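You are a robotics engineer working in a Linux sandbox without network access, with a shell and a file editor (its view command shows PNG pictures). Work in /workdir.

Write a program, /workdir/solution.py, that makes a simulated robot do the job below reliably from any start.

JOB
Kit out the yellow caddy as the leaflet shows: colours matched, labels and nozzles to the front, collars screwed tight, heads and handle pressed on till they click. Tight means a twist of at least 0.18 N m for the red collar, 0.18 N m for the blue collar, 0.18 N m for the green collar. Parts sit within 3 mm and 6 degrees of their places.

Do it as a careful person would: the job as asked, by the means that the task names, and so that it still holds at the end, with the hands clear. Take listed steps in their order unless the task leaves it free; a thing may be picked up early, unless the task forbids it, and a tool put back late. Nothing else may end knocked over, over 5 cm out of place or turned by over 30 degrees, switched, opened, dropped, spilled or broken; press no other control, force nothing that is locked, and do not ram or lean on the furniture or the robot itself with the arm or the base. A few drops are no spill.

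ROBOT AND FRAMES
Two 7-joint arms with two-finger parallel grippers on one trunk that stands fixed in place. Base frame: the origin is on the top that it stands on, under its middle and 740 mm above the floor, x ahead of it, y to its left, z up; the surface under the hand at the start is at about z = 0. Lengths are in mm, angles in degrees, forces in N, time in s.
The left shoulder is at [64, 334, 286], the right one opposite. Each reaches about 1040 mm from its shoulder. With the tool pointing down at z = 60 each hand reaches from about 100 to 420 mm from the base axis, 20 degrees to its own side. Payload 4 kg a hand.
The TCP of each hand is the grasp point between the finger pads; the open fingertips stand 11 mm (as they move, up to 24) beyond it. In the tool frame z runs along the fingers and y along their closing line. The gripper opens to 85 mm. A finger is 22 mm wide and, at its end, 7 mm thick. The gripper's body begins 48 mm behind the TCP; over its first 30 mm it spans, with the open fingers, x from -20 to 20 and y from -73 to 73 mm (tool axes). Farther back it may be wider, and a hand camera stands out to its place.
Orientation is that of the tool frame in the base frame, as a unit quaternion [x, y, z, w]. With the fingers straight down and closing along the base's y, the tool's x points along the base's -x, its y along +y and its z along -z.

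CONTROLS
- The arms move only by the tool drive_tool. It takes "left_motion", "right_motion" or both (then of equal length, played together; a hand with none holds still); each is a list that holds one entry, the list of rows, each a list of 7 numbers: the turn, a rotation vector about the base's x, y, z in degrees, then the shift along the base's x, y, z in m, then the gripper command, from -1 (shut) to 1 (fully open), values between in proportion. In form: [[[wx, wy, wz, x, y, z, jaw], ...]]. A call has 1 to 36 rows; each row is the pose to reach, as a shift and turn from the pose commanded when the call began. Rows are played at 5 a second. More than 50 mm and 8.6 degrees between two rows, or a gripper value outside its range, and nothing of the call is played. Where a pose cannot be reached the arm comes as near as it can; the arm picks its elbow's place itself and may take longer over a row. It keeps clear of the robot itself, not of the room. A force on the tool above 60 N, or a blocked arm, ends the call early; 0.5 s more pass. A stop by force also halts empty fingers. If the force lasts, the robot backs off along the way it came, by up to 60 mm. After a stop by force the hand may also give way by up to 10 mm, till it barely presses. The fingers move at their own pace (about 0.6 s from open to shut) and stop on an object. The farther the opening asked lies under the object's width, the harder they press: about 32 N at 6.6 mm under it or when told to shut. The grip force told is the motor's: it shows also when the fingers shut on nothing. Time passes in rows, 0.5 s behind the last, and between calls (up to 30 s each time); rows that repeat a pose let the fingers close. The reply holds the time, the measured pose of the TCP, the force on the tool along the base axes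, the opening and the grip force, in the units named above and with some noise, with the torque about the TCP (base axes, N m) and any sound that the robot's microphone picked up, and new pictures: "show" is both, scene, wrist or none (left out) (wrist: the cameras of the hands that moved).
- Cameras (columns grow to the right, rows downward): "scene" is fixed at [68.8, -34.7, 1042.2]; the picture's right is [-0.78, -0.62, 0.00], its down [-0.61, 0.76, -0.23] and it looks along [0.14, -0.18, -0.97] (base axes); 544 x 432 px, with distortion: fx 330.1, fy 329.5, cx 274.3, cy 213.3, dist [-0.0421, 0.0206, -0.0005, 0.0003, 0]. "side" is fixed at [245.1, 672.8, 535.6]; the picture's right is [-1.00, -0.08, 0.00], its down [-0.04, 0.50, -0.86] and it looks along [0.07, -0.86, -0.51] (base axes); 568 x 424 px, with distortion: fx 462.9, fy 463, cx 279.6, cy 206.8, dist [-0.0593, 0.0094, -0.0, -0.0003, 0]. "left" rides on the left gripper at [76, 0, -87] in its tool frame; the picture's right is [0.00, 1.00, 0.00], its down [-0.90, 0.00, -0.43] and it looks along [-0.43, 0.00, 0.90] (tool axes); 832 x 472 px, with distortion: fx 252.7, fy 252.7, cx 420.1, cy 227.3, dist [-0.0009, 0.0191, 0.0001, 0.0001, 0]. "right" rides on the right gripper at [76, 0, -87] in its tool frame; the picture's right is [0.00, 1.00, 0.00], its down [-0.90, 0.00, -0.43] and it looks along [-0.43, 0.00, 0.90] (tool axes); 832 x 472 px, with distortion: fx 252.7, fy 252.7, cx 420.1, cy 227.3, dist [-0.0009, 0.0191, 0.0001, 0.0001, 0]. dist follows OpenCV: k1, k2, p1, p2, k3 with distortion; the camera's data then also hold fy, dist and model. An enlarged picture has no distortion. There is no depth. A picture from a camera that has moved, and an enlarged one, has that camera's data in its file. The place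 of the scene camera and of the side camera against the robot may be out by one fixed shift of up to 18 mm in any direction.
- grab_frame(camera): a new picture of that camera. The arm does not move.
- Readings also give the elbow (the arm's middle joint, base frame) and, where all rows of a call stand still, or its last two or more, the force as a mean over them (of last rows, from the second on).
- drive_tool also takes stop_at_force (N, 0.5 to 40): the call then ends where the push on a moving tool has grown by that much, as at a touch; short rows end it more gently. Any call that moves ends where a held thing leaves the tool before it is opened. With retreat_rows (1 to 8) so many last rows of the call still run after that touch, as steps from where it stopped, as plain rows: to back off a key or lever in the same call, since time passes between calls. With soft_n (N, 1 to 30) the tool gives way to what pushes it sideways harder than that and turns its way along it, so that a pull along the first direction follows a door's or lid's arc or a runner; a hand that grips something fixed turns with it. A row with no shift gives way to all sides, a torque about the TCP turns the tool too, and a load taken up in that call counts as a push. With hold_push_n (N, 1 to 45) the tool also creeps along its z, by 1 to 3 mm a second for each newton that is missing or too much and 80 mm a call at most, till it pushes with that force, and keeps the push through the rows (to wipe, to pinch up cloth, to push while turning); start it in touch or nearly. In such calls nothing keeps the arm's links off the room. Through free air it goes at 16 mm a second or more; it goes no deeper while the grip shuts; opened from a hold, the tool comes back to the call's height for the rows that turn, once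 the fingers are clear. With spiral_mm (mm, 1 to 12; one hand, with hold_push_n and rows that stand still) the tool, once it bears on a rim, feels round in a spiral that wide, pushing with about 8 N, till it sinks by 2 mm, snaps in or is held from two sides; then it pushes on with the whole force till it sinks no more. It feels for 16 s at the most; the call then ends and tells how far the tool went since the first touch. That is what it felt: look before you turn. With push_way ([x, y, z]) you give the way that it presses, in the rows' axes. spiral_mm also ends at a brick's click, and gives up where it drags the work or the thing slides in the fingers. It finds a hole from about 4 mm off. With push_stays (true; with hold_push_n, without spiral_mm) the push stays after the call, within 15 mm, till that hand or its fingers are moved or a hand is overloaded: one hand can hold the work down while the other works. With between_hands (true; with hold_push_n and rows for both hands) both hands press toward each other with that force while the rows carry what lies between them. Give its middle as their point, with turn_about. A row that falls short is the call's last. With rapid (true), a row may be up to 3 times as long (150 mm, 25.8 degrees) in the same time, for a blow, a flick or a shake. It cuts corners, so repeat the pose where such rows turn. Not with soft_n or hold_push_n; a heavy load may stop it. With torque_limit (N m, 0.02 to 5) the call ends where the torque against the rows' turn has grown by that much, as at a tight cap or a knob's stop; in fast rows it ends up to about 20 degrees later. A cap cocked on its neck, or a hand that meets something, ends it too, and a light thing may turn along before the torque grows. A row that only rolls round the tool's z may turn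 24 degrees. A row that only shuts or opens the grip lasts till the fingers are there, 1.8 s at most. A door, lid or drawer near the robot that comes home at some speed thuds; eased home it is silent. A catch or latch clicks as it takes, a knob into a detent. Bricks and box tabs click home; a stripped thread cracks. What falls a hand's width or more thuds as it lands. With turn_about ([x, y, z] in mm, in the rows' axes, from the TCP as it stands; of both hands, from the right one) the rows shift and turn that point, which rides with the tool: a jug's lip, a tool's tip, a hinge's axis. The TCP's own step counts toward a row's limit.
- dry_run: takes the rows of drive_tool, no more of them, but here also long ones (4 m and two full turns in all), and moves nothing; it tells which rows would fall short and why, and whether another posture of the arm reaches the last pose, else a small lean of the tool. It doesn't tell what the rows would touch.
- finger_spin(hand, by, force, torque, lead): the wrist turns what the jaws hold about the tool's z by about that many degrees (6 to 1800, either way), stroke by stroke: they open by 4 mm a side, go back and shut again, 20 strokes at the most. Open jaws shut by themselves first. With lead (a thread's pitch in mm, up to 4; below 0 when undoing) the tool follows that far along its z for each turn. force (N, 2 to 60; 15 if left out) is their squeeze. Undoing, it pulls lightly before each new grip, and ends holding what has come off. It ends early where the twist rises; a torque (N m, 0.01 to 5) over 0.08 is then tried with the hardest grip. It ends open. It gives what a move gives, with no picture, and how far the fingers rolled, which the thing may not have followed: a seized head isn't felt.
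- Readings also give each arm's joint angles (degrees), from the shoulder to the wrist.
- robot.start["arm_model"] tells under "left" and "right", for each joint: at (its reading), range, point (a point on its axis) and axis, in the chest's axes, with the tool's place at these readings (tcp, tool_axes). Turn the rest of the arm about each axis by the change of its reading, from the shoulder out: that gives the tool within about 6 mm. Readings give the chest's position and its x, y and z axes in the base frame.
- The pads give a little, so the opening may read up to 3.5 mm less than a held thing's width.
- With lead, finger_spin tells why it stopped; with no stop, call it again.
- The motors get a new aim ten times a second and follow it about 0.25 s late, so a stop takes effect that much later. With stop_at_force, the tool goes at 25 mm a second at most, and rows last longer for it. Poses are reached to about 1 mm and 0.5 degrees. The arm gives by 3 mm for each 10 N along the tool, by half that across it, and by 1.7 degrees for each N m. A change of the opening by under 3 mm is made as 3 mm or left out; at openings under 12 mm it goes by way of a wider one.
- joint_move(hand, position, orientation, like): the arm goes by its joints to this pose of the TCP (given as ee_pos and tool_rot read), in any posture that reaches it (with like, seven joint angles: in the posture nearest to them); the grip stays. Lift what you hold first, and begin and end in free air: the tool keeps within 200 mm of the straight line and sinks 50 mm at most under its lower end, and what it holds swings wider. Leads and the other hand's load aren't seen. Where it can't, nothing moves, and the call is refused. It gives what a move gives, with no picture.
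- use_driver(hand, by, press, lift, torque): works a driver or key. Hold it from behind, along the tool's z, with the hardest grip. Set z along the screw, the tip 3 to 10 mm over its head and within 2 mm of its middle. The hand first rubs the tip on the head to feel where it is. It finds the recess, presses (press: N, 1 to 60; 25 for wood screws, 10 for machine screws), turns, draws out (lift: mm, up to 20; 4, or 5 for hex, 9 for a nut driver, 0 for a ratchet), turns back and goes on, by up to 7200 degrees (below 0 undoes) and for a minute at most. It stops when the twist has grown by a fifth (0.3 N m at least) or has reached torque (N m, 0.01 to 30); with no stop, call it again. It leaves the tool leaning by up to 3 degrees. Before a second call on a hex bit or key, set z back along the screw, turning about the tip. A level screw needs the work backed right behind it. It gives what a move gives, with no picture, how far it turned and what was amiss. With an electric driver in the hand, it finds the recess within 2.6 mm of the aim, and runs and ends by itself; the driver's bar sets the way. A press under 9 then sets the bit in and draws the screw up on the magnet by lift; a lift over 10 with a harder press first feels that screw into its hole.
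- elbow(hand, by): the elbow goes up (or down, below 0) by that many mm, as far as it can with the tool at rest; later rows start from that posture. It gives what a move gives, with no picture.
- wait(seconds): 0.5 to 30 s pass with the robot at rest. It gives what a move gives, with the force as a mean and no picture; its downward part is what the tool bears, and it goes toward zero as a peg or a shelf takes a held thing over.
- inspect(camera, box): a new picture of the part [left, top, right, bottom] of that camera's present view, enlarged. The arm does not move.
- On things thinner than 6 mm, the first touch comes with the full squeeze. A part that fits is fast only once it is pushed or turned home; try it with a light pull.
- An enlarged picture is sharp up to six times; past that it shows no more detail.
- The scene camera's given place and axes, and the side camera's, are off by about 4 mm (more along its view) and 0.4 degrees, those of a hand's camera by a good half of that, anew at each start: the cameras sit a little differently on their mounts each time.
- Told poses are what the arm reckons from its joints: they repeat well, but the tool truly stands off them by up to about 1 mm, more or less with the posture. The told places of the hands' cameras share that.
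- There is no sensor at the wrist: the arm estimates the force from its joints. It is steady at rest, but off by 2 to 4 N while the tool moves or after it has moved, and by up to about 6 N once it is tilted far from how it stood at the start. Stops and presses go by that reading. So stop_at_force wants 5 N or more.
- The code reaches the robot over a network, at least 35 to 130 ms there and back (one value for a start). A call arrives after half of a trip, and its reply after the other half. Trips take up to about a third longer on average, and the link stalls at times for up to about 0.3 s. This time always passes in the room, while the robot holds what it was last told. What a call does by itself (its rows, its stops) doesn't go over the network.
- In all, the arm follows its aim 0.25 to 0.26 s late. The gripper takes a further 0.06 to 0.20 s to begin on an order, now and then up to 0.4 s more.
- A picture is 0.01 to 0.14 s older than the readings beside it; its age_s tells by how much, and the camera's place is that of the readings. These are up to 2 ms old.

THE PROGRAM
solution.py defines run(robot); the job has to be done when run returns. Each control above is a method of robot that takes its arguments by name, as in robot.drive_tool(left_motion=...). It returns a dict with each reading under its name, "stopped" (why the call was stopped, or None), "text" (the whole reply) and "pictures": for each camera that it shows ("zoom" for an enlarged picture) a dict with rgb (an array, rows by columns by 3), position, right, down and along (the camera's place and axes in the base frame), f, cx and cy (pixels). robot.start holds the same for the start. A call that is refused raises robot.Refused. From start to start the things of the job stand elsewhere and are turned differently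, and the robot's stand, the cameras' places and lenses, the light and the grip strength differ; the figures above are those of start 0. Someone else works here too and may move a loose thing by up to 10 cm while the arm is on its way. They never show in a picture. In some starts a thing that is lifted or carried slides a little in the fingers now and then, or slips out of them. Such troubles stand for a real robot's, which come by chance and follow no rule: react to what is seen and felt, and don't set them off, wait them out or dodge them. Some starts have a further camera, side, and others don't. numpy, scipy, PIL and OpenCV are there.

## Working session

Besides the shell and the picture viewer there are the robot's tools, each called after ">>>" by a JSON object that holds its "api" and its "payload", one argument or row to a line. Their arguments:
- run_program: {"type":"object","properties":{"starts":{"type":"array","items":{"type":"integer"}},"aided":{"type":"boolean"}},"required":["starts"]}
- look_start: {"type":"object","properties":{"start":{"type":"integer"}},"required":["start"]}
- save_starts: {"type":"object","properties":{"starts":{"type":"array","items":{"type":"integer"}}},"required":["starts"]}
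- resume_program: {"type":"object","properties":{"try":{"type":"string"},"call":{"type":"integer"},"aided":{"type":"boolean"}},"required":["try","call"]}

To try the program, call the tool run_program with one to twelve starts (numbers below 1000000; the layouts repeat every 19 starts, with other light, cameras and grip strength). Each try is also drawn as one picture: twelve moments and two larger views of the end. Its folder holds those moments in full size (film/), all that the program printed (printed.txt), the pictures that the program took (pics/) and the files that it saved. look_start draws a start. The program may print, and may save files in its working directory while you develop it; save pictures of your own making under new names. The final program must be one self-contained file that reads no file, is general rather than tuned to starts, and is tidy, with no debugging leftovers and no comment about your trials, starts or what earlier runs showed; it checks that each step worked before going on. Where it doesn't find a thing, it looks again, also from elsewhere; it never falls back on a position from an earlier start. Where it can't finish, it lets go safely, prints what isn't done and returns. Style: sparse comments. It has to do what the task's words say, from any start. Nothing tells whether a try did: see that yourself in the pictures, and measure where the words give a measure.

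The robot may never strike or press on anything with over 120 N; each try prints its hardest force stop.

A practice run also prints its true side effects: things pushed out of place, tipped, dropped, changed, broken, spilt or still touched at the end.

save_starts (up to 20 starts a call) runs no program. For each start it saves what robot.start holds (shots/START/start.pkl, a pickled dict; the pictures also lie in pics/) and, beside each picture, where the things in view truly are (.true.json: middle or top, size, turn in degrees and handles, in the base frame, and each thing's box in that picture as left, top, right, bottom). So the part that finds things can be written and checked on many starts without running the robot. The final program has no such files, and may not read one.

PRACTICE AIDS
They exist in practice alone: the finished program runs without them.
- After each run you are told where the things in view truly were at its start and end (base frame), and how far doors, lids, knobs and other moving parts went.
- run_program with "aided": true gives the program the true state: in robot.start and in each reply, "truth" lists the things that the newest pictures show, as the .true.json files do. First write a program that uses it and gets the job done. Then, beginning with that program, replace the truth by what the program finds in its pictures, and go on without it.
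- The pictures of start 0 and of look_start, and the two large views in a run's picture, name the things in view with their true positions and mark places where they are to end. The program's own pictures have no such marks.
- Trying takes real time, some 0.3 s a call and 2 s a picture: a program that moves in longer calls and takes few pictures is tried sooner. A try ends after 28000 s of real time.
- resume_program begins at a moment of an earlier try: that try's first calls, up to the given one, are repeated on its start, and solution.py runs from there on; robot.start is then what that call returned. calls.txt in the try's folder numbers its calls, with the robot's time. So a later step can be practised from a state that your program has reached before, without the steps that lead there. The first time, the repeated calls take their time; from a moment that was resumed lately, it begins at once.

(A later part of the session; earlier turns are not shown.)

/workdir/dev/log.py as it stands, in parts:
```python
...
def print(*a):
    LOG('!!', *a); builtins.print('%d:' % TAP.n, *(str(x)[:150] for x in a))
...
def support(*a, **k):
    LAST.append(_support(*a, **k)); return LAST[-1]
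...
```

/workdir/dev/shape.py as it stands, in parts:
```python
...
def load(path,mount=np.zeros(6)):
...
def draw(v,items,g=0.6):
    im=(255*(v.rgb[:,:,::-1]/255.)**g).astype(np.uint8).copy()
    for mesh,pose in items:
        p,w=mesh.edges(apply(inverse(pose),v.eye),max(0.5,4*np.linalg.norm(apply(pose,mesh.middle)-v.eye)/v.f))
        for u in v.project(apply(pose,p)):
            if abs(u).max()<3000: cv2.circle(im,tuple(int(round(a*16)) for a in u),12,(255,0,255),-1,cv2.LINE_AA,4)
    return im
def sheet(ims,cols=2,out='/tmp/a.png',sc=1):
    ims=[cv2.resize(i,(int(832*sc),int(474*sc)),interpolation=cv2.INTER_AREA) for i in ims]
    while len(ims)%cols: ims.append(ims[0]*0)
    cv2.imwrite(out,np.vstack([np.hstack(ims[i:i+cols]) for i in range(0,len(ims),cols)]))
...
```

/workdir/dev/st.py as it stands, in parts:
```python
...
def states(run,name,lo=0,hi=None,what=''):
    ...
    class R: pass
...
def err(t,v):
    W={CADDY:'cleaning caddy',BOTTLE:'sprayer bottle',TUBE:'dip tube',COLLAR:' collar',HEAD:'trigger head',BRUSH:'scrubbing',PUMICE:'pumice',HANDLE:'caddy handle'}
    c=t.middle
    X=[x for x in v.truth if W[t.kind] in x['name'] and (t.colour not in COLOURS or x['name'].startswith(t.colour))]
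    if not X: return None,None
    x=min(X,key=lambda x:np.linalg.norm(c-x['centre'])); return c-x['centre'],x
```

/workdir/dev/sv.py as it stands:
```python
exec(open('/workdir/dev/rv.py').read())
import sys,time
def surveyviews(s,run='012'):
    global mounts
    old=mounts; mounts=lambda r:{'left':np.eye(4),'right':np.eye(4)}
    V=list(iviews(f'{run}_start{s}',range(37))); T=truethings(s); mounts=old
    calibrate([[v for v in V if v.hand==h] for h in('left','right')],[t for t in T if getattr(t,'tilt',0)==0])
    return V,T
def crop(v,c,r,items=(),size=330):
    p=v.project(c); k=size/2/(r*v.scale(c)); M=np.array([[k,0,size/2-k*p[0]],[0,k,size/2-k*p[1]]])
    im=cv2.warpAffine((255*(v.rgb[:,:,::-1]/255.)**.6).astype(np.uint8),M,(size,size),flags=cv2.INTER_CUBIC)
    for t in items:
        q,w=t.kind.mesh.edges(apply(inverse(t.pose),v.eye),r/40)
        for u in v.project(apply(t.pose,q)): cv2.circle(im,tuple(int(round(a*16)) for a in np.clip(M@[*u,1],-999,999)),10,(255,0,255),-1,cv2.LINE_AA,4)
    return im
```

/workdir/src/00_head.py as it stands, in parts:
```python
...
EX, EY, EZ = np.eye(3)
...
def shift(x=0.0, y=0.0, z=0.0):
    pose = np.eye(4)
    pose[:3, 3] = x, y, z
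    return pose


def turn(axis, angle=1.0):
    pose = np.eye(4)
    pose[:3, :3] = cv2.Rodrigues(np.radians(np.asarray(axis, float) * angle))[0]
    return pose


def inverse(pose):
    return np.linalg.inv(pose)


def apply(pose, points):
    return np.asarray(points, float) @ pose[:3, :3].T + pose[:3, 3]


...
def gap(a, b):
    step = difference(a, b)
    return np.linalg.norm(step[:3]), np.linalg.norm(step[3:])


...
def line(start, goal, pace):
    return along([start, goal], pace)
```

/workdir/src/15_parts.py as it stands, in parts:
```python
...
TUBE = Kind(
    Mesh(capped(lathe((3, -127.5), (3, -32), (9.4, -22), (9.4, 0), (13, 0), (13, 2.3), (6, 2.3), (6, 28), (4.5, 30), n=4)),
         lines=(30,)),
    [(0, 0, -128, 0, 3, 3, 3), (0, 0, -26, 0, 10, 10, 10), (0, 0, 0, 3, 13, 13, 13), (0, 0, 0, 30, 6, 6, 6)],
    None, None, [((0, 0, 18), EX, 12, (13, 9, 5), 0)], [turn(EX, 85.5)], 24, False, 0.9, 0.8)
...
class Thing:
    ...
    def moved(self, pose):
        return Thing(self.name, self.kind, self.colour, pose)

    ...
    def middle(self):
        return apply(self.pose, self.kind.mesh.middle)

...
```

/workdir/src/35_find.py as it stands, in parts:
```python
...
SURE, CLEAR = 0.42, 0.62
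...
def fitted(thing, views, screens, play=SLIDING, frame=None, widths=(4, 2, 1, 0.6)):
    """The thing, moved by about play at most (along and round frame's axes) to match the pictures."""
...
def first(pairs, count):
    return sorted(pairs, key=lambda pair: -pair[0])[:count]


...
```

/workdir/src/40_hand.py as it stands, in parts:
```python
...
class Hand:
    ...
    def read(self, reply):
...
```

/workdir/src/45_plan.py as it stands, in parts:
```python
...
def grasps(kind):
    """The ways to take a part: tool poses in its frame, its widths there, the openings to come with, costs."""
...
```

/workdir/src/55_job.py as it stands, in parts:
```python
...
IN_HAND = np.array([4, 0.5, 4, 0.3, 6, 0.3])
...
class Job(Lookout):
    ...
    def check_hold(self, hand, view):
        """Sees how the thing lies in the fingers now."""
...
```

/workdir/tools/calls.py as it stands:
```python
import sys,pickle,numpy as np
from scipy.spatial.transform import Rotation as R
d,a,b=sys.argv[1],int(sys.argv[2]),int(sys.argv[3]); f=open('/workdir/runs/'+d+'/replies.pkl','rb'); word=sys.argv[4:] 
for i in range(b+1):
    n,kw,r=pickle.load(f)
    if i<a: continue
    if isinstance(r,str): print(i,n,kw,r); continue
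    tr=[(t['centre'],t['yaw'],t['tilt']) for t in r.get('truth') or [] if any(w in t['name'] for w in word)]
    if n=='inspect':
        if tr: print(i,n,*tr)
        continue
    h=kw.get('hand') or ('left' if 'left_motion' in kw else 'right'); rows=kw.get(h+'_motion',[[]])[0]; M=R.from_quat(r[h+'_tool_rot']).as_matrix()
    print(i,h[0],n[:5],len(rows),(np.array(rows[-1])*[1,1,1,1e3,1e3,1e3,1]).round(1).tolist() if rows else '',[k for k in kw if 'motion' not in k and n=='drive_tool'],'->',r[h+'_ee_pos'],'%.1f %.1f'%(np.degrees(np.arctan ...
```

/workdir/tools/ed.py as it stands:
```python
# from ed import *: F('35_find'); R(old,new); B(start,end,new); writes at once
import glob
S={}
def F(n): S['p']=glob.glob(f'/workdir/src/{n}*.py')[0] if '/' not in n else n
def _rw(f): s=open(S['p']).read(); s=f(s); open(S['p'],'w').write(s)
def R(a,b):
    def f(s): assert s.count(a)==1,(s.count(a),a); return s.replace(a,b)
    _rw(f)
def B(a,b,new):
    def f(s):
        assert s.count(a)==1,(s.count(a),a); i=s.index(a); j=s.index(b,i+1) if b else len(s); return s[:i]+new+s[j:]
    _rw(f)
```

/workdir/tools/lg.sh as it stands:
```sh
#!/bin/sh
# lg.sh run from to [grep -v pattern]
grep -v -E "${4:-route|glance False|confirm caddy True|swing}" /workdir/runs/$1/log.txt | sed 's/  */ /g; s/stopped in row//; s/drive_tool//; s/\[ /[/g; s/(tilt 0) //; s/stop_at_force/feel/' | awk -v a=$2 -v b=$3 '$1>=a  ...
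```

View /tmp/a.png

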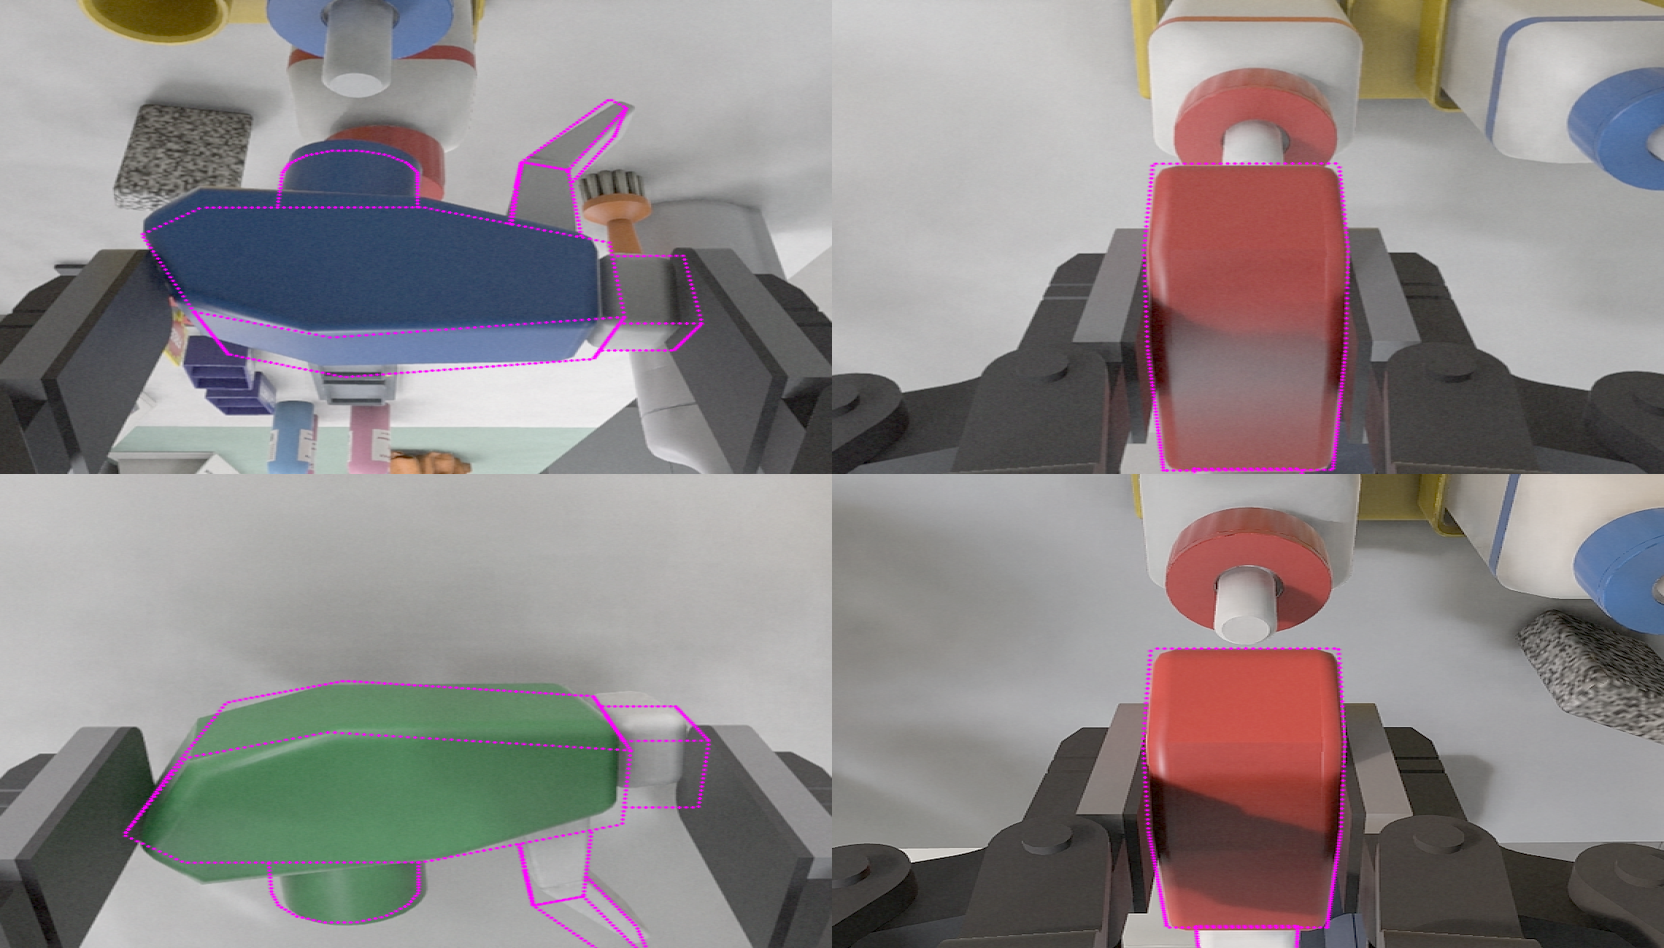

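```bash
cd /workdir && cat src/10_mesh.py; cat dev/refit.py; cat dev/tru.py
```

```text
# ---------------------------------------------------------------- shapes

def ring(hx, hy, r, z, n=6):
    """A rounded rectangle at height z."""
    a = (np.arange(4 * n) + 0.5) * np.pi / (2 * n)
    c, s = np.cos(a), np.sin(a)
    reach = r / np.sqrt(c[0]) if n > 1 else r / c[0]
    return np.c_[np.sign(c) * (hx - r) + reach * c, np.sign(s) * (hy - r) + reach * s, np.full(4 * n, z)]


def lathe(*profile, n=6):
    return np.array([ring(r, r, r, z, n) for r, z in profile])


def capped(rings):
    rings = np.asarray(rings, float)
    ends = [r.mean(0) + 1e-4 * (r - r.mean(0)) for r in (rings[0], rings[-1])]
    return np.array([ends[0], *rings, ends[1]])


def block(hx, hy, z0, z1, r=0.1, n=1):
    return capped([ring(hx, hy, r, z0, n), ring(hx, hy, r, z1, n)])


def slab(outline, half):
    """An outline in the y-z plane, drawn out along x."""
    y, z = np.transpose(outline).astype(float)
    if np.sum(y * np.roll(z, -1) - z * np.roll(y, -1)) < 0:
        y, z = y[::-1], z[::-1]
    return capped([np.c_[np.full(len(y), x), y, z] for x in (-half, half)])


class Mesh:
    """Surfaces lofted through stacks of rings, with the edges that a camera can see on them."""

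    def __init__(self, *lofts, lines=()):
        quads, ends, sides = [], [], []
        for rings in lofts:
            after = np.roll(rings, -1, 1)
            faces = np.stack([rings[:-1], after[:-1], after[1:], rings[1:]], 2)
            number = sum(map(len, quads)) + np.arange(faces[..., 0, 0].size).reshape(faces.shape[:2])
            padded = np.vstack([number[:1], number, number[-1:]])
            quads.append(faces.reshape(-1, 4, 3))
            ends += [np.stack([rings, after], 2), np.stack([rings[:-1], rings[1:]], 2)]
            sides += [np.stack([padded[:-1], padded[1:]], 2), np.stack([np.roll(number, 1, 1), number], 2)]
        self.quads = np.vstack(quads)
        self.ends = np.vstack([e.reshape(-1, 2, 3) for e in ends])
        self.sides = np.vstack([s.reshape(-1, 2) for s in sides])
        cross = np.cross(self.quads[:, 2] - self.quads[:, 0], self.quads[:, 3] - self.quads[:, 1])
        self.normals, self.areas = unit(cross), np.linalg.norm(cross, axis=1) / 2
        self.sharp = (np.einsum("ij,ij->i", *self.normals[self.sides.T]) < 0.62) | np.equal(*self.sides.T)
        for z in lines:
            self.sharp |= np.abs(self.ends[:, :, 2] - z).max(1) < 0.01
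        self.corners = self.quads.reshape(-1, 3)
        self.low, self.high = self.corners.min(0), self.corners.max(0)
        self.middle = (self.low + self.high) / 2
        self.radius = np.linalg.norm(self.corners - self.middle, axis=1).max()

    def hides(self, eye, points, slack=1.0):
        """Which of the points lie behind this mesh, seen from eye (all in the mesh's frame)."""
        quads = self.quads - eye
        depth = np.einsum("ij,ij->i", self.normals, quads[:, 0])
        front = (depth < 0) & (self.areas > 0.3)
        quads, rays = quads[front], points - eye
        walls = unit(np.cross(quads, np.roll(quads, -1, 1))).astype(np.float32)
        ways = unit(rays).astype(np.float32)
        inside = np.ones((len(points), len(quads)), bool)
        for k in range(4):
            inside &= ways @ walls[:, k].T <= 1e-7
        i, j = np.nonzero(inside)
        hit = depth[front][j] / np.minimum(np.einsum("ij,ij->i", ways[i], self.normals[front][j]), -1e-6)
        hidden = np.zeros(len(points), bool)
        hidden[i[hit < np.linalg.norm(rays[i], axis=1) - slack]] = True
        return hidden

    def marks(self, eye, spacing):
        """Edge numbers and fractions of points along the outlines and creases that face eye."""
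        front = (np.einsum("ij,ij->i", self.normals, self.quads[:, 0] - eye) < 0)[self.sides]
        shown = np.nonzero((front[:, 0] != front[:, 1]) | (self.sharp & front.any(1)))[0]
        run = np.r_[0, np.cumsum(np.linalg.norm(np.diff(self.ends[shown], axis=1)[:, 0], axis=1))]
        along = np.arange(spacing / 2, run[-1], spacing)
        k = np.searchsorted(run, along) - 1
        return shown[k], (along - run[k]) / (run[k + 1] - run[k])

    def edges(self, eye, spacing):
        number, part = self.marks(eye, spacing)
        a, b = self.ends[number, 0], self.ends[number, 1]
        points = a + part[:, None] * (b - a)
        seen = ~self.hides(eye, points)
        return points[seen], unit(b - a)[seen]
exec(open('/workdir/dev/rv.py').read())
import sys
from types import SimpleNamespace as NS
M={
'BOTTLE':(dict(h=26.9,r=8.6,z0=1.5,b0=88.3,b1=96.5,s=101.5,n0=13.3,nz=122,n1=13,top=140,ni=11),
 lambda p:Mesh(capped([*[ring(p.h,p.h,p.r,z) for z in (p.z0,p.b0,p.b1,p.s)],*lathe((p.n0,p.nz),(p.n1,p.top),(p.ni,p.top),(p.ni,90))]),lines=(p.b0,p.b1))),
'TUBE':(dict(a=2.8,z0=-128,z1=-32,b=8.5,z2=-23,f=13,f1=3,s=6,s1=28.5,t=4.7,t1=30),
 lambda p:Mesh(capped(lathe((p.a,p.z0),(p.a,p.z1),(p.b,p.z2),(p.b,0),(p.f,0),(p.f,p.f1),(p.s,p.f1),(p.s,p.s1),(p.t,p.t1),n=4)),lines=(p.t1,))),
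'COLLAR':(dict(a=7,top=21.3,z0=0,o=17.8),
 lambda p:Mesh(lathe((p.a,p.top),(14.5,19),(14.5,p.z0),(p.o,p.z0),(p.o,p.top),(p.a,p.top)),lines=(p.top,))),
'HEAD':(dict(y0=19.6,z0=14,y1=26.3,z1=22.2,y2=18,z2=37.4,y3=.2,z3=42.5,y4=-34.7,z4=39,z5=22.2,y6=-11.3,hw=11.5,r=10.4,ny=-46.1,n0=23.9,n1=37.4,nw=7.6,tw=5.5),
 lambda p:Mesh(slab([(p.y0,p.z0),(p.y1,p.z1),(p.y2,p.z2),(p.y3,p.z3),(p.y4,p.z4),(p.y4,p.z5),(p.y6,p.z0)],p.hw),
         lathe((7, 8), (7, 0), (p.r, 0), (p.r, 14), n=4),slab([(p.ny,p.n0),(p.ny,p.n1),(p.y4-.1,p.n1),(p.y4-.1,p.n0)],p.nw),
         slab([(-23.3, 18), (-26.2, -0.4), (-33, 1.8), (-33.3, 21.7)],p.tw),slab([(-26.2, -0.4), (-41.7, -18.6), (-44.1, -15.9), (-33, 1.8)],p.tw))),
'BRUSH':(dict(a=18.4,z0=0,z1=22.5,b=18.8,z2=30.8,c=7.4,z3=38.4,d=9.8,z4=110.4,e=6,z5=117.8),
 lambda p:Mesh(capped(lathe((p.a,p.z0),(p.a,p.z1),(p.b,p.z1+.1),(p.b,p.z2),(p.c,p.z3),(p.d,p.z4),(p.e,p.z5),n=5)))),
'PUMICE':(dict(x=27.4,y=12.8,r=4,e=2,z1=2.5,z2=72.3,z3=75),
 lambda p:Mesh(capped([ring(p.x-e,p.y-e,p.r-e,z,2) for e,z in((p.e,0),(0,p.z1),(0,p.z2),(p.e,p.z3))]))),
'HANDLE':(dict(x=10.6,y=6,z0=0,a=9.7,b=10.6,r=7,l=49.5,m=46,e=3,z=223.4),
 lambda p:Mesh(block(p.x,p.y,p.z0,212.8,1,1),capped([ring(p.a-e,p.b-e,p.r-e,x,3) for x,e in((-p.l,p.e),(-p.m,0),(p.m,0),(p.l,p.e))])[...,[2,0,1]]+[0,0,p.z])),
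'CADDY':(dict(x=135,y=75,z=7.5,fr=-38,h=31.8,r=6.5,t=43,w=4.1,ch=2.5,c=24.8,ct=44,br=42,sx=15.4,sy=11.3,sr=5,st=56.5,px=32.7,py=18.4,pt=45,pr=5.5,pitch=92,fl=12,ri=1.5),
 lambda p:Mesh(block(p.x,p.y,0,p.z,2,2),*[pk(p,k*p.pitch,p.fr,p.h,p.h,p.r,p.t) for k in(-1,0,1)],pk(p,-p.pitch,p.br,p.c,p.c,p.c,p.ct,6),pk(p,0,p.br,p.sx,p.sy,p.sr,p.st),pk(p,p.pitch,p.br,p.px,p.py,p.pr,p.pt),lines=[t-p.ch for t in(p.t,p.ct,p.st,p.pt)]))}
def pk(p,x,y,hx,hy,r,top,n=3):
    return capped([ring(hx-i,hy-i,max(r-i,.5),z,n) for i,z in((0,8),(0,top),(p.w,top-p.ch),(p.w,p.fl))])[1:]+[x,y,0]
name=sys.argv[1]; K=globals()[name]; P0,make=M[name]; keys=list(P0); J=[]
for run in sys.argv[2:]:
    for v in iviews(run):
        if v.n>400: break
        T=true(v)
        for t in T:
            if t.kind is K and (t.tilt==0 or (K is HEAD and t.tilt==3 and t.pose[2,3]<60)):
                o=[x for x in T if x is not t]; sc=float(v.scale(t.middle)); pr=probe(t,v,o,2)
                if pr and len(pr.points)>60 and sc>2: v.masks={}; J.append((sc*np.random.rand(),v,t,o))
        J=sorted(J,key=lambda j:-j[0])[:36]
print(len(J),[j[1].n for j in J])
play=np.r_[np.full(len(keys),1.),np.tile([.5,.5,.4,.3,.3,.5],len(J))]; so=np.zeros(len(play)); nk=len(keys)
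for wd in (1.5,1,.7,.5,.35,.3):
    x=so*play; P={k:P0[k]+d for k,d in zip(keys,x)}; mesh=make(NS(**P)); alts=[make(NS(**{**P,k:P[k]+.005})) for k in keys]; rows=[]
    for i,(_,v,t,o) in enumerate(J):
        fr=shift(*t.middle); pose=nudged(fr,x[nk+6*i:nk+6*i+6])@inverse(fr)@t.pose
        eye=apply(inverse(pose),v.eye); n,f=mesh.marks(eye,np.sqrt(mesh.radius)/4); pts=lambda m:m.ends[n,0]+f[:,None]*(m.ends[n,1]-m.ends[n,0])
        ok=~mesh.hides(eye,pts(mesh))&v.shows(apply(pose,pts(mesh)),o); n,f=n[ok],f[ok]; X=apply(pose,pts(mesh))
        pr=Probes(v,X,unit(mesh.ends[n,1]-mesh.ends[n,0])@pose[:3,:3].T,3*wd); Jac=np.zeros((len(X),len(play)))
        Jac[:,:nk]=np.stack([np.einsum('ij,ij->i',apply(pose,pts(m))-X,pr.slope)/.005 for m in alts],1); Jac[:,nk+6*i:nk+6*i+6]=pr.jacobian(fr)
        rows.append((pr,Jac*play))
    so+=solve(rows,so,wd)
x=so*play; print(name,{k:(P0[k],round(float(P0[k]+d),1)) for k,d in zip(keys,x)}); print('mean off',x[nk:].reshape(-1,6).mean(0),'sd',x[nk:].reshape(-1,6).std(0))
def truepose(t):
    n=t['name']; c=np.array(t['centre']); z0=t['foot_top_z'][0]
    K={'caddy':CADDY,'bottle':BOTTLE,'tube':TUBE,'collar':COLLAR,'head':HEAD,'brush':BRUSH,'block':PUMICE,'handle':HANDLE}.get(n.split()[-1])
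    if K is None or not any(w in n for w in('cleaning','sprayer','dip','collar','trigger','scrub','pumice','caddy handle')): return None
    R=turn(EZ,t['yaw'])
    if K is HEAD and t['tilt']<10: R=R@turn(EX,3.7 if t['tilt']==3 else 0)
    colour={CADDY:'yellow',BRUSH:'orange',PUMICE:'speckled',TUBE:'white',HANDLE:'dark'}.get(K) or n.replace('-',' ').split()[0]
    P=shift(*c)@R@shift(*-K.mesh.middle)
    if t['tilt']==0: P[2,3]=z0-(K.mesh.low[2] if K is not BOTTLE else 0)
    th=Thing(n,K,colour); th.pose=P; th.tilt=t['tilt']; return th
def truethings(s):
    import sys; sys.path.insert(0,'/workdir/tools'); import dump,os; os.chdir('/workdir')
    T=[x for x in map(truepose,dump.truth(s%19)) if x]
    h=[t for t in T if t.kind is HANDLE][0]; r=h.pose@shift(-30,-108,0); r[2,3]=0
    return T+[Thing('rack',RACK,'dark',r)]
```

```bash
cd /workdir && export OMP_NUM_THREADS=1 OPENBLAS_NUM_THREADS=1 && PYTHONPATH=tools python3 - <<'E'
from ed import *
F('55')
R("IN_HAND = np.array([4, 0.5, 4, 0.3, 6, 0.3])","IN_HAND, SLIPPED = np.array([[0.2, 0.5, 0.2, 2, 0.7, 2], [0.3, 0.5, 1.5, 2, 4, 2]])")
B("    def check_hold(","    def line_up",'''    def check_hold(self, hand, view):
        """Sees how the thing lies in the fingers now: it may have slid down or swung about the closing line."""
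        thing, pads = hand.held, view.tool @ shift(z=10)

        def tried(slide, tilt, play):
            guess = thing.moved(shift(z=-slide) @ pads @ turn(EY, tilt) @ inverse(pads) @ view.tool @ hand.hold)
            match = fitted(guess, [view], [], play, pads, (2, 1.2, 0.7, 0.4))
            return support(match, [view], []) * (match.middle[2] < thing.middle[2] + 2.5 + abs(tilt) / 2), match

        slips = [tried(slide, tilt, SLIPPED) for slide in (0, 5, 10, 16) for tilt in (0, -8, 8, -16, 16, -26, 26)]
        score, match = first([tried(0, 0, IN_HAND), *((0.87 * score, match) for score, match in slips)], 1)[0]
        if score > 0.87 * SURE:
            hand.hold, thing.pose = inverse(view.tool) @ match.pose, match.pose

''')
F('15')
R("EY, 73, (9, 5, 1), 0)","EY, 71.5, (9, 5, 1), 30)")
E
cat > dev/holdtest.py <<'E'
exec(open('/workdir/dev/st.py').read())
rng=np.random.default_rng(0); R={}
for run in sys.argv[1:]:
    last=None
    for job,(h,v),n in states(run,'check_hold'):
        t=h.held; H=h.hold
        if not any(np.abs(inverse(H)-grasps(t.kind)[0]).max((1,2))<1.5) or last==t.name: continue
        last=t.name; e,x=err(t.moved(v.tool@H),v)
        foot=[0,0,t.kind.mesh.low[2]*(t.kind is TUBE)]; out=[]
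        for s,a in ((0,0),(4,0),(12,0),(0,4),(0,-12),(3,18)):
            pads=v.tool@shift(z=10); h.hold=inverse(v.tool)@pads@turn(EY,-a)@inverse(pads)@shift(z=s)@v.tool@H; t.pose=v.tool@h.hold
            job.check_hold(h,v); d=apply(h.hold,foot)-apply(H,foot); out.append('%4.1f %4.1f %2.0f'%(d[0],d[2],gap(h.hold,H)[1]))
        print(n,t.name[-9:].ljust(9),'%.0f'%h.width,'|'.join(out),flush=True)
E
(python3 dev/holdtest.py 014_start0 >/tmp/o1 & python3 dev/holdtest.py 014_start15 014_start3 > /tmp/o2; wait; cat /tmp/o1 /tmp/o2)
```

```text
56 ue bottle 54 -0.2 -0.1  0|-0.4 -3.4  1|-0.2 -0.9  0|-0.4 -0.2  0|-0.2 -0.5  0|-0.2 -0.5  0
77 en bottle 54  0.2 -0.1  0| 0.3 -3.4  1| 0.3 -0.7  0| 0.0 -0.2  0| 0.3 -0.7  0| 0.3 -0.7  0
99 ed bottle 54 -0.0 -0.1  0| 0.1 -3.4  1|-0.0 -0.3  0|-0.2 -0.1  0|-0.0 -0.2  0|-0.0 -0.4  0
125  dip tube 12 -0.2 -0.0  0| 3.2 -4.0  1|-0.2 -0.3  0|-5.3 -0.2  2|-0.3 -0.1  0|-0.2 -0.3  0
143  dip tube 12 -0.2 -0.1  0| 3.2 -4.0  1|-0.2 -0.3  0|-3.9 -0.1  2|-0.2 -0.2  0|-0.2 -0.2  0
161  dip tube 12 -0.3 -0.1  0| 3.2 -3.8  1|-0.3 -0.5  0|-4.2 -0.2  2|-0.4 -0.3  0|-0.5 -0.6  0
186  dip tube 12  0.5  0.0  0| 1.5 -4.0  1| 0.3 -12.1  0|-7.4 -0.1  3| 0.5  0.1  0| 0.7 -0.5  1
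226  dip tube 12 -0.2  0.1  0| 0.3 -4.0  0|-2.0  2.3  1|-1.9  2.8  0|-1.9  2.8  0|-2.3  1.9  1
251 en collar 36 -0.0 -0.1  0| 0.5 -0.7  0| 0.1 -0.3  0|-0.3  0.2  1| 0.1 -0.3  0| 0.9 -1.3  1
270 ed collar 35 -0.2 -0.1  0|-0.3  0.1  0|-0.3  0.1  1|-1.5 -0.5  4|-0.3 -0.2  0|-0.4  0.3  0
289 ue collar 35 -0.2  0.0  0|-0.3  0.3  1|-0.7  0.8  1|-0.9 -0.0  3|-0.6  0.6  0|-0.4  0.3  0
333 en collar 36  0.2  0.1  1| 0.1  0.2  1| 0.0  0.5  1|-0.7  0.2  3|-0.0  0.4  1| 0.0  0.3  1
352 blue head 71  1.9  0.5  4| 2.8 -0.2  4| 3.1 -0.5  4| 3.8 -1.3  4| 3.8 -1.3  4| 2.8 -0.4  3
392 red head  24 -0.2 -0.1  1|-0.8  0.5  0|-1.3  1.0  0|-1.0  0.8  1|-1.0  0.8  1|-8.0 -4.0 18
428 blue head 24 -7.8 -9.1 16|-3.4  0.1  5|-3.5  0.3  5|-2.1 -0.5  4|-3.6  0.2  5|-3.6  0.3  5
459 reen head 75 -0.4 -0.9  7|-1.3  0.6  9|-1.2  0.7  9|-0.3 -1.9  8|-1.3  0.7  9|-1.2  0.5  9
47 ed bottle 54  0.1 -0.2  0| 0.1 -0.8  0| 0.1 -0.7  0|-0.1 -0.2  0| 0.1 -0.6  0| 0.1 -0.7  0
74 en bottle 54 -0.1  0.0  0|-0.1 -0.0  0| 0.0 -1.5  0|-0.3 -0.0  0|-0.1 -0.1  0|-0.1 -0.0  0
94 ue bottle 54 -0.1  0.0  0|-0.1 -0.8  0|-0.1 -1.6  0|-0.3 -0.0  0|-0.1 -0.0  0|-0.1 -0.0  0
117  dip tube 12 -0.7 -0.0  0|-0.7  0.8  0|-0.9  0.3  0|-5.1 -0.1  2|-0.8 -0.2  0|-0.7  0.9  0
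136  dip tube 12 -0.9 -0.2  0| 0.5 -3.9  0|-0.9 -0.7  0|-5.8 -0.2  2|-0.9 -0.6  0|-0.9 -0.9  0
157  dip tube 12 -0.6 -0.0  0|-0.8  0.1  0|-0.7 -0.2  0|-9.4 -0.4  4|-0.8  0.0  0|-0.8 -0.0  0
179 en collar 35 -0.1 -0.0  0|-0.1 -0.2  0|-0.2  0.2  0|-0.9  0.1  4|-0.2  0.1  0|-0.1 -0.1  1
200 ed collar 36 -0.2 -0.2  0|-0.6  0.3  1|-0.4  0.1  0|-0.6  0.0  1|-0.0 -0.4  1|-0.6  0.3  0
218 ue collar 35 -0.2 -0.2  0| 0.1 -0.6  1|-0.3 -0.1  0|-0.8  0.1  2|-0.1 -0.4  0|-0.2 -0.3  0
266 reen head 24 -0.3  0.0  1|-0.8  0.4  1|-0.8  0.4  1|-0.9  0.3  2|-0.8  0.4  1|-0.8  0.4  1
294 red head  24 -0.5 -0.1  1|-0.8  0.1  1|-2.4  1.6  2|-1.1  0.3  2|-0.6 -0.1  1|-0.9  0.2  1
329 blue head 74 -0.3  0.3  1|-0.8  1.1  2|-1.0  1.4  2|-0.3  0.6  2|-0.6  0.8  1|-0.7  1.0  1
48 en bottle 54 -0.8 -0.2  0|-0.7 -3.5  1|-0.9 -0.6  0|-1.0 -0.3  0|-0.9 -0.5  0|-0.9 -0.5  0
68 ed bottle 54 -0.3 -0.4  0|-0.2 -3.5  1|-0.2 -1.4  0|-0.4 -0.4  0|-0.2 -1.3  0|-0.2 -1.3  0
91 ue bottle 54  0.3 -0.4  1|-4.6 -1.6  3|-1.4 -0.7  1|-0.7 -0.2  1|-1.1 -0.9  1|-1.8 -0.6  1
117  dip tube 12 -2.2 -0.4  1|-0.6 -4.1  0|-1.7  1.4  0|-7.8 -0.4  3|-2.2 -1.3  1|-2.6 -1.7  1
137  dip tube 12 -1.4 -0.1  0| 2.0 -4.0  1|-1.5 -0.6  1|-5.0 -0.2  2|-1.5 -0.4  1|-1.6 -0.7  1
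154  dip tube 12 -1.2 -0.1  0|-1.3  0.2  0|-1.3  0.0  0|-6.5 -0.2  3|-1.2  0.5  0|-1.1  0.6  0
174  dip tube 12 -1.4  0.1  1|-6.2  3.9  2|-7.9  1.1  4|-6.6  3.4  3|-6.6  3.4  3|-4.0  5.4  1
243 en collar 35 -0.5 -0.3  0|-0.9  0.1  0|-0.5 -0.4  0|-0.9 -0.2  1|-1.1  0.4  0|-0.9  0.0  0
286 ed collar 36 -0.3 -0.3  1|-0.4 -0.2  1|-0.4 -0.2  1|-0.8 -0.0  2|-0.4 -0.1  1|-0.5 -0.1  1
308 ue collar 36 -0.5 -0.3  0|-2.4 -1.9  7| 2.3  1.4 11|-1.6 -0.9  4| 2.9  0.8 11|-2.1 -2.1  7
```

```bash
cd /workdir && export OMP_NUM_THREADS=1 OPENBLAS_NUM_THREADS=1 && cat > /tmp/t4.py <<'E'
exec(open('/workdir/dev/st.py').read())
ims=[]
for run,ns in (('014_start0',(428,)),('014_start3',(308,))):
  for n in ns:
    for job,(h,v),n in states(run,'check_hold',n):
        t=h.held.moved(v.tool@h.hold); print(n,err(t,v),support(t,[v],[]),h.width)
        ims.append(draw(v,[(t.kind.mesh,t.pose)]))
sheet(ims,2,sc=.8)
E
python3 /tmp/t4.py; tools/lg.sh 014_start0 408 440 | cut -c1-150; sed -n '/^class Probes/,$p' src/30_view.py
```

```text
428 (array([0.02, 0.11, 1.83]), {'name': 'blue trigger head', 'centre': [240.0, -58.0, 220.0], 'size': [24.0, 74.0, 62.0], 'yaw': -88.0, 'tilt': 1, 'foot_top_z': [188.0, 251.0]}) 0.6032312924171532 23.9
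308 (array([-0.73, -0.19,  0.65]), {'name': 'blue collar', 'centre': [281.0, -82.0, 220.0], 'size': [36.0, 36.0, 21.0], 'yaw': 15.0, 'tilt': 0, 'foot_top_z': [210.0, 231.0]}) 0.7032435254524579 36.0
410 inspect red head True at [236.9 34.5 169.3] yaw -88 lean 0.2 ERR [-0.1 0.5 -1.7] -0.0 (tilt 1) sup 0.79
410 install ======== red head done=True
410 !! Setback: there is no room to take the green head
411 transfer blue head left (230 -350 75|-150 7) w 24.0/40.0 c 0
419 confirm blue head True at [220.5 -353.5 48.6] yaw -60 lean 3.3 ERR [-1.5 0.5 2.6] -0.5 (tilt 4) sup 0.78
422 .  {'feel': 12} left [227.5, -348.9, 74.1] F [-1.3, -0.5, 0.1] w 40.5 ['hardest press of base, trunk or arm so far: 37 N', 'stops so far: 1']
425 take blue head w 23.9 q [97.4 85. 102.9 51.2 -100. 98.7 101.9]
428 check_hold blue head at [242.8 -57.8 219.9] yaw -88 lean 5.5 ERR [2.8 0.2 -0.1] -0.1 (tilt 1) sup 0.69 [-1.4 0. 1. 0. -5.3 0.1]
429 confirm blue collar False at [250.4 -56.4 145.9] yaw -88 lean 0.3 ERR [0.4 0.6 -0.1] -0.0 sup 0.00
431 check_hold blue head at [239.6 -56.9 223.3] yaw -88 lean 2.3 ERR [0.6 0.1 2.3] -0.3 (tilt 6) sup 0.75 [1.2 0.3 -1.4 -0. 2.3 0.1]
432 confirm blue collar False at [250.3 -56.6 145.9] yaw -88 lean 0.3 ERR [0.3 0.4 -0.1] -0.0 sup 0.00
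435 .  {'feel': 7} left [250.8, -57.3, 206.8] F [-0.4, -1.3, 0.0] w 23.9 ['hardest press of base, trunk or arm so far: 37 N', 'stops so far: 1']
436 .  {'hold_push_n': 25} left [252.2, -57.5, 197.3] F [-1.9, 2.8, 24.3] w 23.9 ['heard: snap', 'hardest press of base, trunk or arm so far: 37 N', '
437 .  {'hold_push_n': 4} left [251.7, -57.3, 197.3] F [1.4, -0.1, 3.0] w 23.9 ['hardest press of base, trunk or arm so far: 37 N', 'stops so far: 1']
class Probes:
    """Short search lines across a model's edges in one picture."""

    def __init__(self, view, points, ways, reach):
        pixels = view.project(points)
        along = view.project(points + 0.1 * ways) - pixels
        self.scale = np.median(view.scale(points))
        along = unit(along)
        across = along[:, ::-1] * [1, -1]
        self.points = points
        self.slope = np.stack([np.einsum("ij,ij->i", view.project(points + 0.1 * e) - pixels, across) * 10
                               for e in np.eye(3)], 1)
        self.half = int(np.clip(reach * self.scale, 4, 70)) + 2
        line = pixels[:, None] + np.arange(-self.half - 1, self.half + 2)[:, None] * across[:, None]
        line, along = np.float32(line), np.float32(along[:, None])
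        tones = np.float32(sum(sample(view.tones, line + k * along) for k in (-2.7, -0.9, 0.9, 2.7))) / 4000
        steep = np.sqrt(np.square(tones[:, 2:] - tones[:, :-2]) @ np.ones(3, np.float32)) / 2
        before, here, after = steep[:, :-2], steep[:, 1:-1], steep[:, 2:]
        peak = (here > before) & (here >= after)
        self.offsets = np.arange(1 - self.half, self.half) + peak * (after - before) / np.maximum(
            2 * (2 * here - before - after), 1e-9)
        self.strength = peak * here ** 2 / (here ** 2 + 0.03 ** 2) * np.sqrt(here / (steep.max(1, keepdims=True) + 1e-9))

    def pull(self, moved, width):
        """For probes whose edges have moved so many pixels: the way to the picture's edge, and its weight."""
        miss = self.offsets - moved[:, None]
        weight = self.strength * np.exp(-0.5 * (miss / max(width * self.scale, 0.8)) ** 2)
        best = np.arange(len(miss)), weight.argmax(1)
        return miss[best], weight[best]

    def jacobian(self, frame):
        """How the edges move in the picture for shifts along and turns round a frame's axes."""
        return np.c_[self.slope @ frame[:3, :3], np.radians(np.cross(self.points - frame[:3, 3], self.slope)) @ frame[:3, :3]]
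```

View /tmp/a.png

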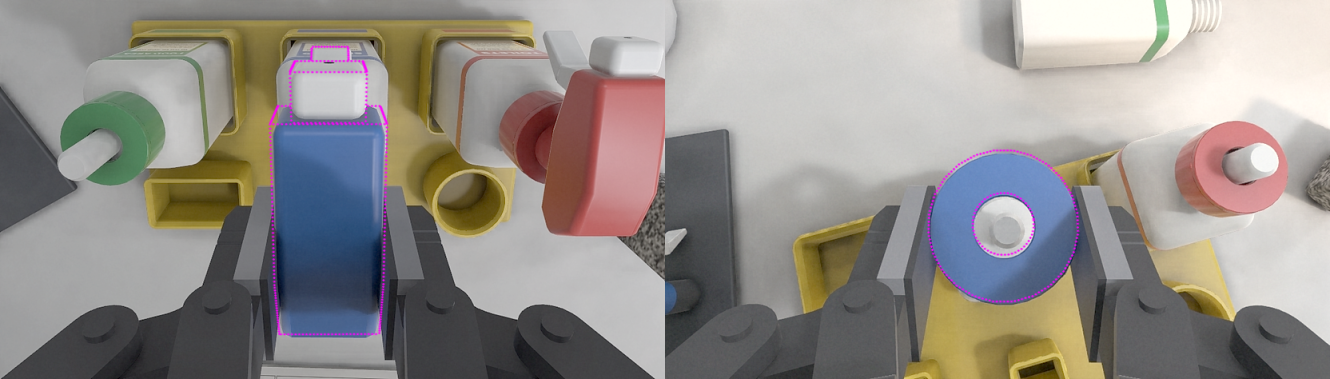

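```bash
cd /workdir && python3 tools/calls.py 014_start0 238 250 | cut -c1-220; python3 tools/calls.py 014_start0 411 420 | cut -c1-200; tools/lg.sh 014_start0 236 250 zzz | cut -c1-150
```

```text
238 r drive 2 [0.0, 0.0, 0.0, 0.0, 0.0, 41.0, 1.0] [] -> [152.5, -444.2, 320.5] -97.1 37.4 F [-1.7, -0.9, -1.7] w 85.3 
239 r joint 0  [] -> [153.0, -444.7, 320.0] -97.8 37.6 F [-0.9, 0.2, -2.1] w 85.3 
240 r drive 12 [-0.1, -0.1, 0.2, -0.6, 0.2, -230.0, 1.0] [] -> [152.2, -444.2, 89.8] -97.0 37.7 F [-0.9, -0.7, 1.2] w 85.3 
242 r drive 1 [0.0, 0.0, 0.0, 0.0, 0.0, 0.0, 0.0] [] -> [152.2, -444.1, 89.7] -96.9 37.6 F [-1.2, -0.3, 1.2] w 44.4 
243 r drive 14 [-0.1, 0.2, -0.3, 5.5, 41.3, -55.3, 0.0] ['stop_at_force'] -> [157.3, -403.1, 34.5] -97.7 37.3 F [-0.3, -0.7, -0.4] w 44.4 
244 r drive 1 [0.0, 0.0, 0.0, 0.0, 0.0, 0.0, -1.0] [] -> [157.3, -403.1, 34.7] -97.7 37.3 F [-0.2, -0.8, -0.3] w 35.6 
245 r drive 6 [0.0, 0.0, 0.0, 0.0, 0.0, 66.0, -1.0] [] -> [156.9, -403.2, 101.1] -97.6 37.2 F [0.4, -0.9, -0.8] w 35.6 
246 r drive 19 [0.1, 0.0, 103.9, 21.6, 54.1, 146.8, -1.0] [] -> [179.6, -348.9, 247.9] 6.4 37.3 F [-1.0, 0.3, -1.8] w 35.6 
247 r drive 19 [-0.1, 0.1, 141.0, 29.4, 73.5, 99.1, -1.0] [] -> [208.3, -275.7, 346.4] 147.3 37.4 F [-1.7, -1.1, -1.4] w 35.6 
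248 r drive 19 [0.0, -0.1, 141.0, 29.4, 73.5, -49.1, -1.0] [] -> [223.9, -241.8, 348.2] -148.0 37.2 F [-1.4, -0.6, 1.8] w 35.6 stopped in row 11 (right hand)
249 r drive 13 [0.1, -0.1, -86.5, 125.8, -4.1, -116.3, -1.0] [] -> [350.0, -246.3, 231.3] 125.9 37.4 F [-0.8, 1.4, 0.0] w 35.6 
250 r drive 12 [-0.0, -0.0, -50.5, 73.4, -2.4, -131.2, -1.0] [] -> [423.4, -248.7, 100.3] 75.2 37.4 F [1.0, 0.3, -0.4] w 35.6 
411 r drive 2 [0.0, 0.0, 0.0, 0.0, 0.0, 27.0, 1.0] [] -> [244.4, 33.6, 319.6] 1.8 2.0 F [0.2, 0.4, 0.1] w 85.3 
412 r drive 1 [0.0, 0.0, 0.0, 0.0, 0.0, 0.4, 1.0] [] -> [244.4, 33.6, 319.8] 1.8 2.0 F [0.5, 0.5, 0.1] w 85.3 
413 r joint 0  [] -> [370.0, -329.7, 419.8] 0.1 9.8 F [0.5, 1.4, 1.7] w 85.3 
414 l drive 1 [0.0, 0.0, 0.0, 0.0, 0.0, 0.0, 1.0] [] -> [339.3, 419.9, 420.1] -0.0 9.9 F [-0.6, -0.8, -0.4] w 84.8 
415 l joint 0  [] -> [229.7, -339.5, 318.5] -149.4 7.5 F [-0.8, 0.0, -0.7] w 84.8 
416 l drive 2 [0.3, 0.2, -0.2, 0.6, -2.1, -38.5, 1.0] [] -> [230.0, -341.5, 281.4] -149.8 7.2 F [-1.8, 0.5, 0.6] w 84.8 
418 l drive 6 [0.0, 0.0, 0.2, 0.3, -0.1, -136.8, 1.0] [] -> [230.5, -341.7, 143.3] -149.7 7.4 F [-1.9, -0.6, 0.1] w 84.8 
420 l drive 1 [0.0, 0.0, 0.0, 0.0, 0.0, 0.0, -0.1] [] -> [230.5, -341.8, 143.4] -149.7 7.4 F [-1.9, -0.5, 0.0] w 40.5 
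237 glance False sup 0.76
237 route right (152 -445 90|-97 37) cost 676 z [279. 90.] q3 49
239 swing right (152 -445 320|-97 37)
241 confirm green collar True at [159.2 -391.1 18.6] yaw 8 lean 0.0 ERR [0.2 -0.1 -0.4] 0.0 sup 0.91
243 .  {'feel': 12} right [157.3, -403.1, 34.5] F [-0.3, -0.7, -0.4] w 44.4 []
244 take green collar w 35.6 q [-71.8 42.7 3.6 140.3 -27.5 35.6 5.5] cpu 11
245 route right (262 -140 237|47 37) cost 211 z [201.1 276.8] q3 8
248 .  {} right [223.9, -241.8, 348.2] F [-1.4, -0.6, 1.8] w 35.6 ['the right upper arm leant on something, up to 53 N', 'hardest press of base, trunk
248 !! Setback: the right hand fell short ( 11 (right hand): the arm was blocked (upper arm on something outside); the commanded pose is now the measu
248 route right (423 -248 101|75 37) cost 18 z [368.2 180.7] q3 2
```

```bash
cd /workdir && cat > tools/q.py <<'E'
import pickle,sys,numpy as np
from scipy.spatial.transform import Rotation as Ro
np.set_printoptions(precision=0,suppress=True,linewidth=200)
f=open(f'/workdir/runs/{sys.argv[1]}/replies.pkl','rb')
for i in range(int(sys.argv[3])+1):
    n,kw,r=pickle.load(f)
    if i<int(sys.argv[2]) or n=='inspect': continue
    if isinstance(r,str): print(i,n,'REFUSED',r[:200]); continue
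    h=kw.get('hand') or ('left' if 'left_motion' in kw else 'right'); M=Ro.from_quat(r[h+'_tool_rot']).as_matrix(); I=lambda a:' '.join('%d'%round(x) for x in a)
    ex=[l[:int(sys.argv[4]) if len(sys.argv)>4 else 200] for l in r['text'].split('\n') if not l.startswith(("left_","right_","chest","clock","hardest","stops so"))]
    print(i,h[0],n[:5],'(',I(r[h+'_ee_pos']),'|',I(np.degrees([np.arctan2(M[1,0],M[0,0]),np.arccos(min(1,-M[2,2]))])),') q',I(r[h+'_joint angles']),'el',I(r[h+'_elbow']),'w',r[h+'_width'],*ex)
E
tools/lg.sh 014_start5 60 70 zzz | cut -c1-150; python3 tools/q.py 014_start5 66 71 400;  tools/lg.sh 014_start15 318 336 zzz | cut -c1-150; python3 tools/q.py 014_start15 328 337 400
```

```text
62 confirm caddy True at [235.7 173.2 27.6] yaw 89 lean 0.0 ERR [-0.3 0.2 -1.4] -0.6 sup 0.67
62 inspect green bottle True at [275.5 265.7 83.6] yaw 89 lean 0.0 ERR [0.5 -0.3 1.6] 0.5 sup 0.81
62 install ======== green bottle done=True
62 route left (210 238 320|-73 0) cost 11 z [198.1 320. ] q3 -1
64 confirm blue bottle True at [32. 176. 71.1] yaw 57 lean 0.0 ERR [-1. 1. 1.1] 89.6 sup 0.79
64 route left (340 540 420|-0 10) cost 168 z [319.4 420. ] q3 -3
65 route right (-146 115 320|107 0) cost 28 z [419.8 320. ] q3 5
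68 confirm blue bottle True at [33.4 175.7 71.1] yaw 57 lean 0.0 ERR [0.4 0.7 1.1] 89.6 sup 0.80
68 route right (-187 128 320|-48 0) cost 24 z [320.6 320. ] q3 -39
70 !! Setback: the right hand fell short (None)
70 route left (273 81 169|-1 0) cost 13 z [276.6 288.6] q3 0
70 route right (283 74 212|-31 60) cost 30 z [320.1 332.1] q3 -0
70 transfer red bottle left (413 504 97|-51 0) w 54.0/70.0 c 0
70 route right (370 -330 420|-0 10) cost 27 z [319. 420.] q3 -53
66 r drive ( 236 29 365 | 59 4 ) q 46 17 -24 78 6 92 -11 el 147 -247 689 w 85.1 right joints allow a turn about the tool's z of: [170.0, -230.0]
67 r drive ( -146 115 321 | 107 0 ) q 93 30 -39 71 18 86 -23 el 57 -124 653 w 85.1 right joints allow a turn about the tool's z of: [50.0, -230.0]
69 r drive ( -168 122 320 | 25 0 ) q 94 33 -43 67 22 88 -108 el 51 -103 640 w 85.1 right joints allow a turn about the tool's z of: [0.0, -310.0]
70 r drive ( -184 127 319 | -36 0 ) q 93 38 -53 64 29 91 -175 el 55 -76 622 w 85.1 right hand out of reach, approached as far as the arm can: row 9 (row 9: the arm would meet the robot's body; short by 1.0 mm and 5.0 degrees) right joints allow a turn about the tool's z of: [0.0, -360.0]
71 r drive ( -184 127 320 | -36 0 ) q 93 38 -53 64 29 91 -175 el 55 -77 622 w 85.1 right joints allow a turn about the tool's z of: [0.0, -360.0]
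319 glance False sup 0.65
319 route right (312 -244 96|-78 11) cost 6 z [279.7 155.9] q3 4
321 confirm blue head True at [310.7 -271.8 21.7] yaw 88 lean 107.5 ERR [0.7 -0.8 0.7] 1.2 (tilt 107) sup 0.74
321 confirm blue head True at [310.8 -271.8 21.7] yaw 88 lean 107.5 ERR [0.8 -0.8 0.7] 1.2 (tilt 107) sup 0.80
323 .  {'feel': 12} right [308.4, -257.4, 27.3] F [1.5, 1.1, 2.3] w 85.2 []
325 take blue head w 74.0 q [33.1 32.8 8.4 135.7 13.3 18.8 -116.7]
326 route right (367 228 50|120 7) cost 25 z [213.5 210.4] q3 7
329 check_hold blue head at [360.5 239.2 39. ] yaw 127 lean 88.6 ERR [-0.5 0.2 -1. ] -9.3 (tilt 89) sup 0.80 [-0.6 0.4 0.1 0.1 -1.5 -0.1]
332 .  {'feel': 7} right [366.5, 228.6, 22.5] F [0.5, 1.0, 6.9] w 74.0 []
334 install ======== blue head done=False
334 route left (243 -57 253|-91 30) cost 20 z [197.1 292.6] q3 0
334 route right (243 -57 253|-91 30) cost 30 z [257.1 292.6] q3 -0
334 transfer blue head left (372 220 17|120 60) w 73.0/85.0 c 12
334 route right (370 -330 420|-0 10) cost 20 z [168.8 420. ] q3 -30
335 !! Setback: the right hand fell short (None)
336 !! Setback: the right hand fell short (None)
336 route left (243 -57 253|-91 30) cost 20 z [197.1 292.6] q3 0
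336 route right (243 -57 253|-91 30) cost 30 z [257.1 292.6] q3 -0
336 transfer blue head left (372 220 17|120 60) w 73.0/85.0 c 12
336 route right (370 -330 420|-0 10) cost 22 z [308.5 420. ] q3 -26
328 r drive ( 367 228 50 | 120 7 ) q 54 65 -29 52 33 74 41 el 289 -27 467 w 74.0 right joints allow a turn about the tool's z of: [250.0, -140.0]
330 r drive ( 366 228 29 | 120 6 ) q 53 66 -29 54 33 70 40 el 295 -28 461 w 74.0 right joints allow a turn about the tool's z of: [250.0, -140.0]
331 r drive ( 366 228 29 | 120 6 ) q 53 66 -29 53 33 72 40 el 295 -27 459 w 74.0 right joints allow a turn about the tool's z of: [250.0, -140.0]
332 r drive ( 366 229 22 | 120 6 ) q 53 66 -29 54 33 70 41 el 297 -28 457 w 74.0 right joints allow a turn about the tool's z of: [250.0, -140.0]
333 r drive ( 366 229 22 | 120 6 ) q 53 66 -29 54 33 70 41 el 297 -28 457 w 85.2 right joints allow a turn about the tool's z of: [250.0, -140.0]
334 r drive ( 363 234 89 | 120 6 ) q 54 62 -30 50 31 78 42 el 285 -35 484 w 85.2 right joints allow a turn about the tool's z of: [240.0, -140.0]
335 r drive ( 363 234 307 | 120 6 ) q 63 63 -26 3 31 118 58 el 232 0 481 w 85.2 right hand out of reach, approached as far as the arm can: row 7 (row 7: joint 4, 6 at its end (1 is at the shoulder); short by 12.0 mm and 0.0 degrees) right joints allow a turn about the tool's z of: [230.0, -110.0]
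336 r drive ( 363 234 308 | 120 6 ) q 64 63 -26 2 31 118 58 el 231 2 480 w 85.2 right hand out of reach, approached as far as the arm can: row 1 (row 1: joint 4, 6 at its end (1 is at the shoulder); short by 12.0 mm and 0.0 degrees) right joints allow a turn about the tool's z of: [230.0, -110.0]
337 r drive ( 363 234 308 | 120 6 ) q 64 63 -26 2 31 118 58 el 231 2 480 w 85.2 right hand out of reach, approached as far as the arm can: row 1 (row 1: joint 4, 6 at its end (1 is at the shoulder); short by 12.0 mm and 0.0 degrees) right joints allow a turn about the tool's z of: [230.0, -110.0]
```

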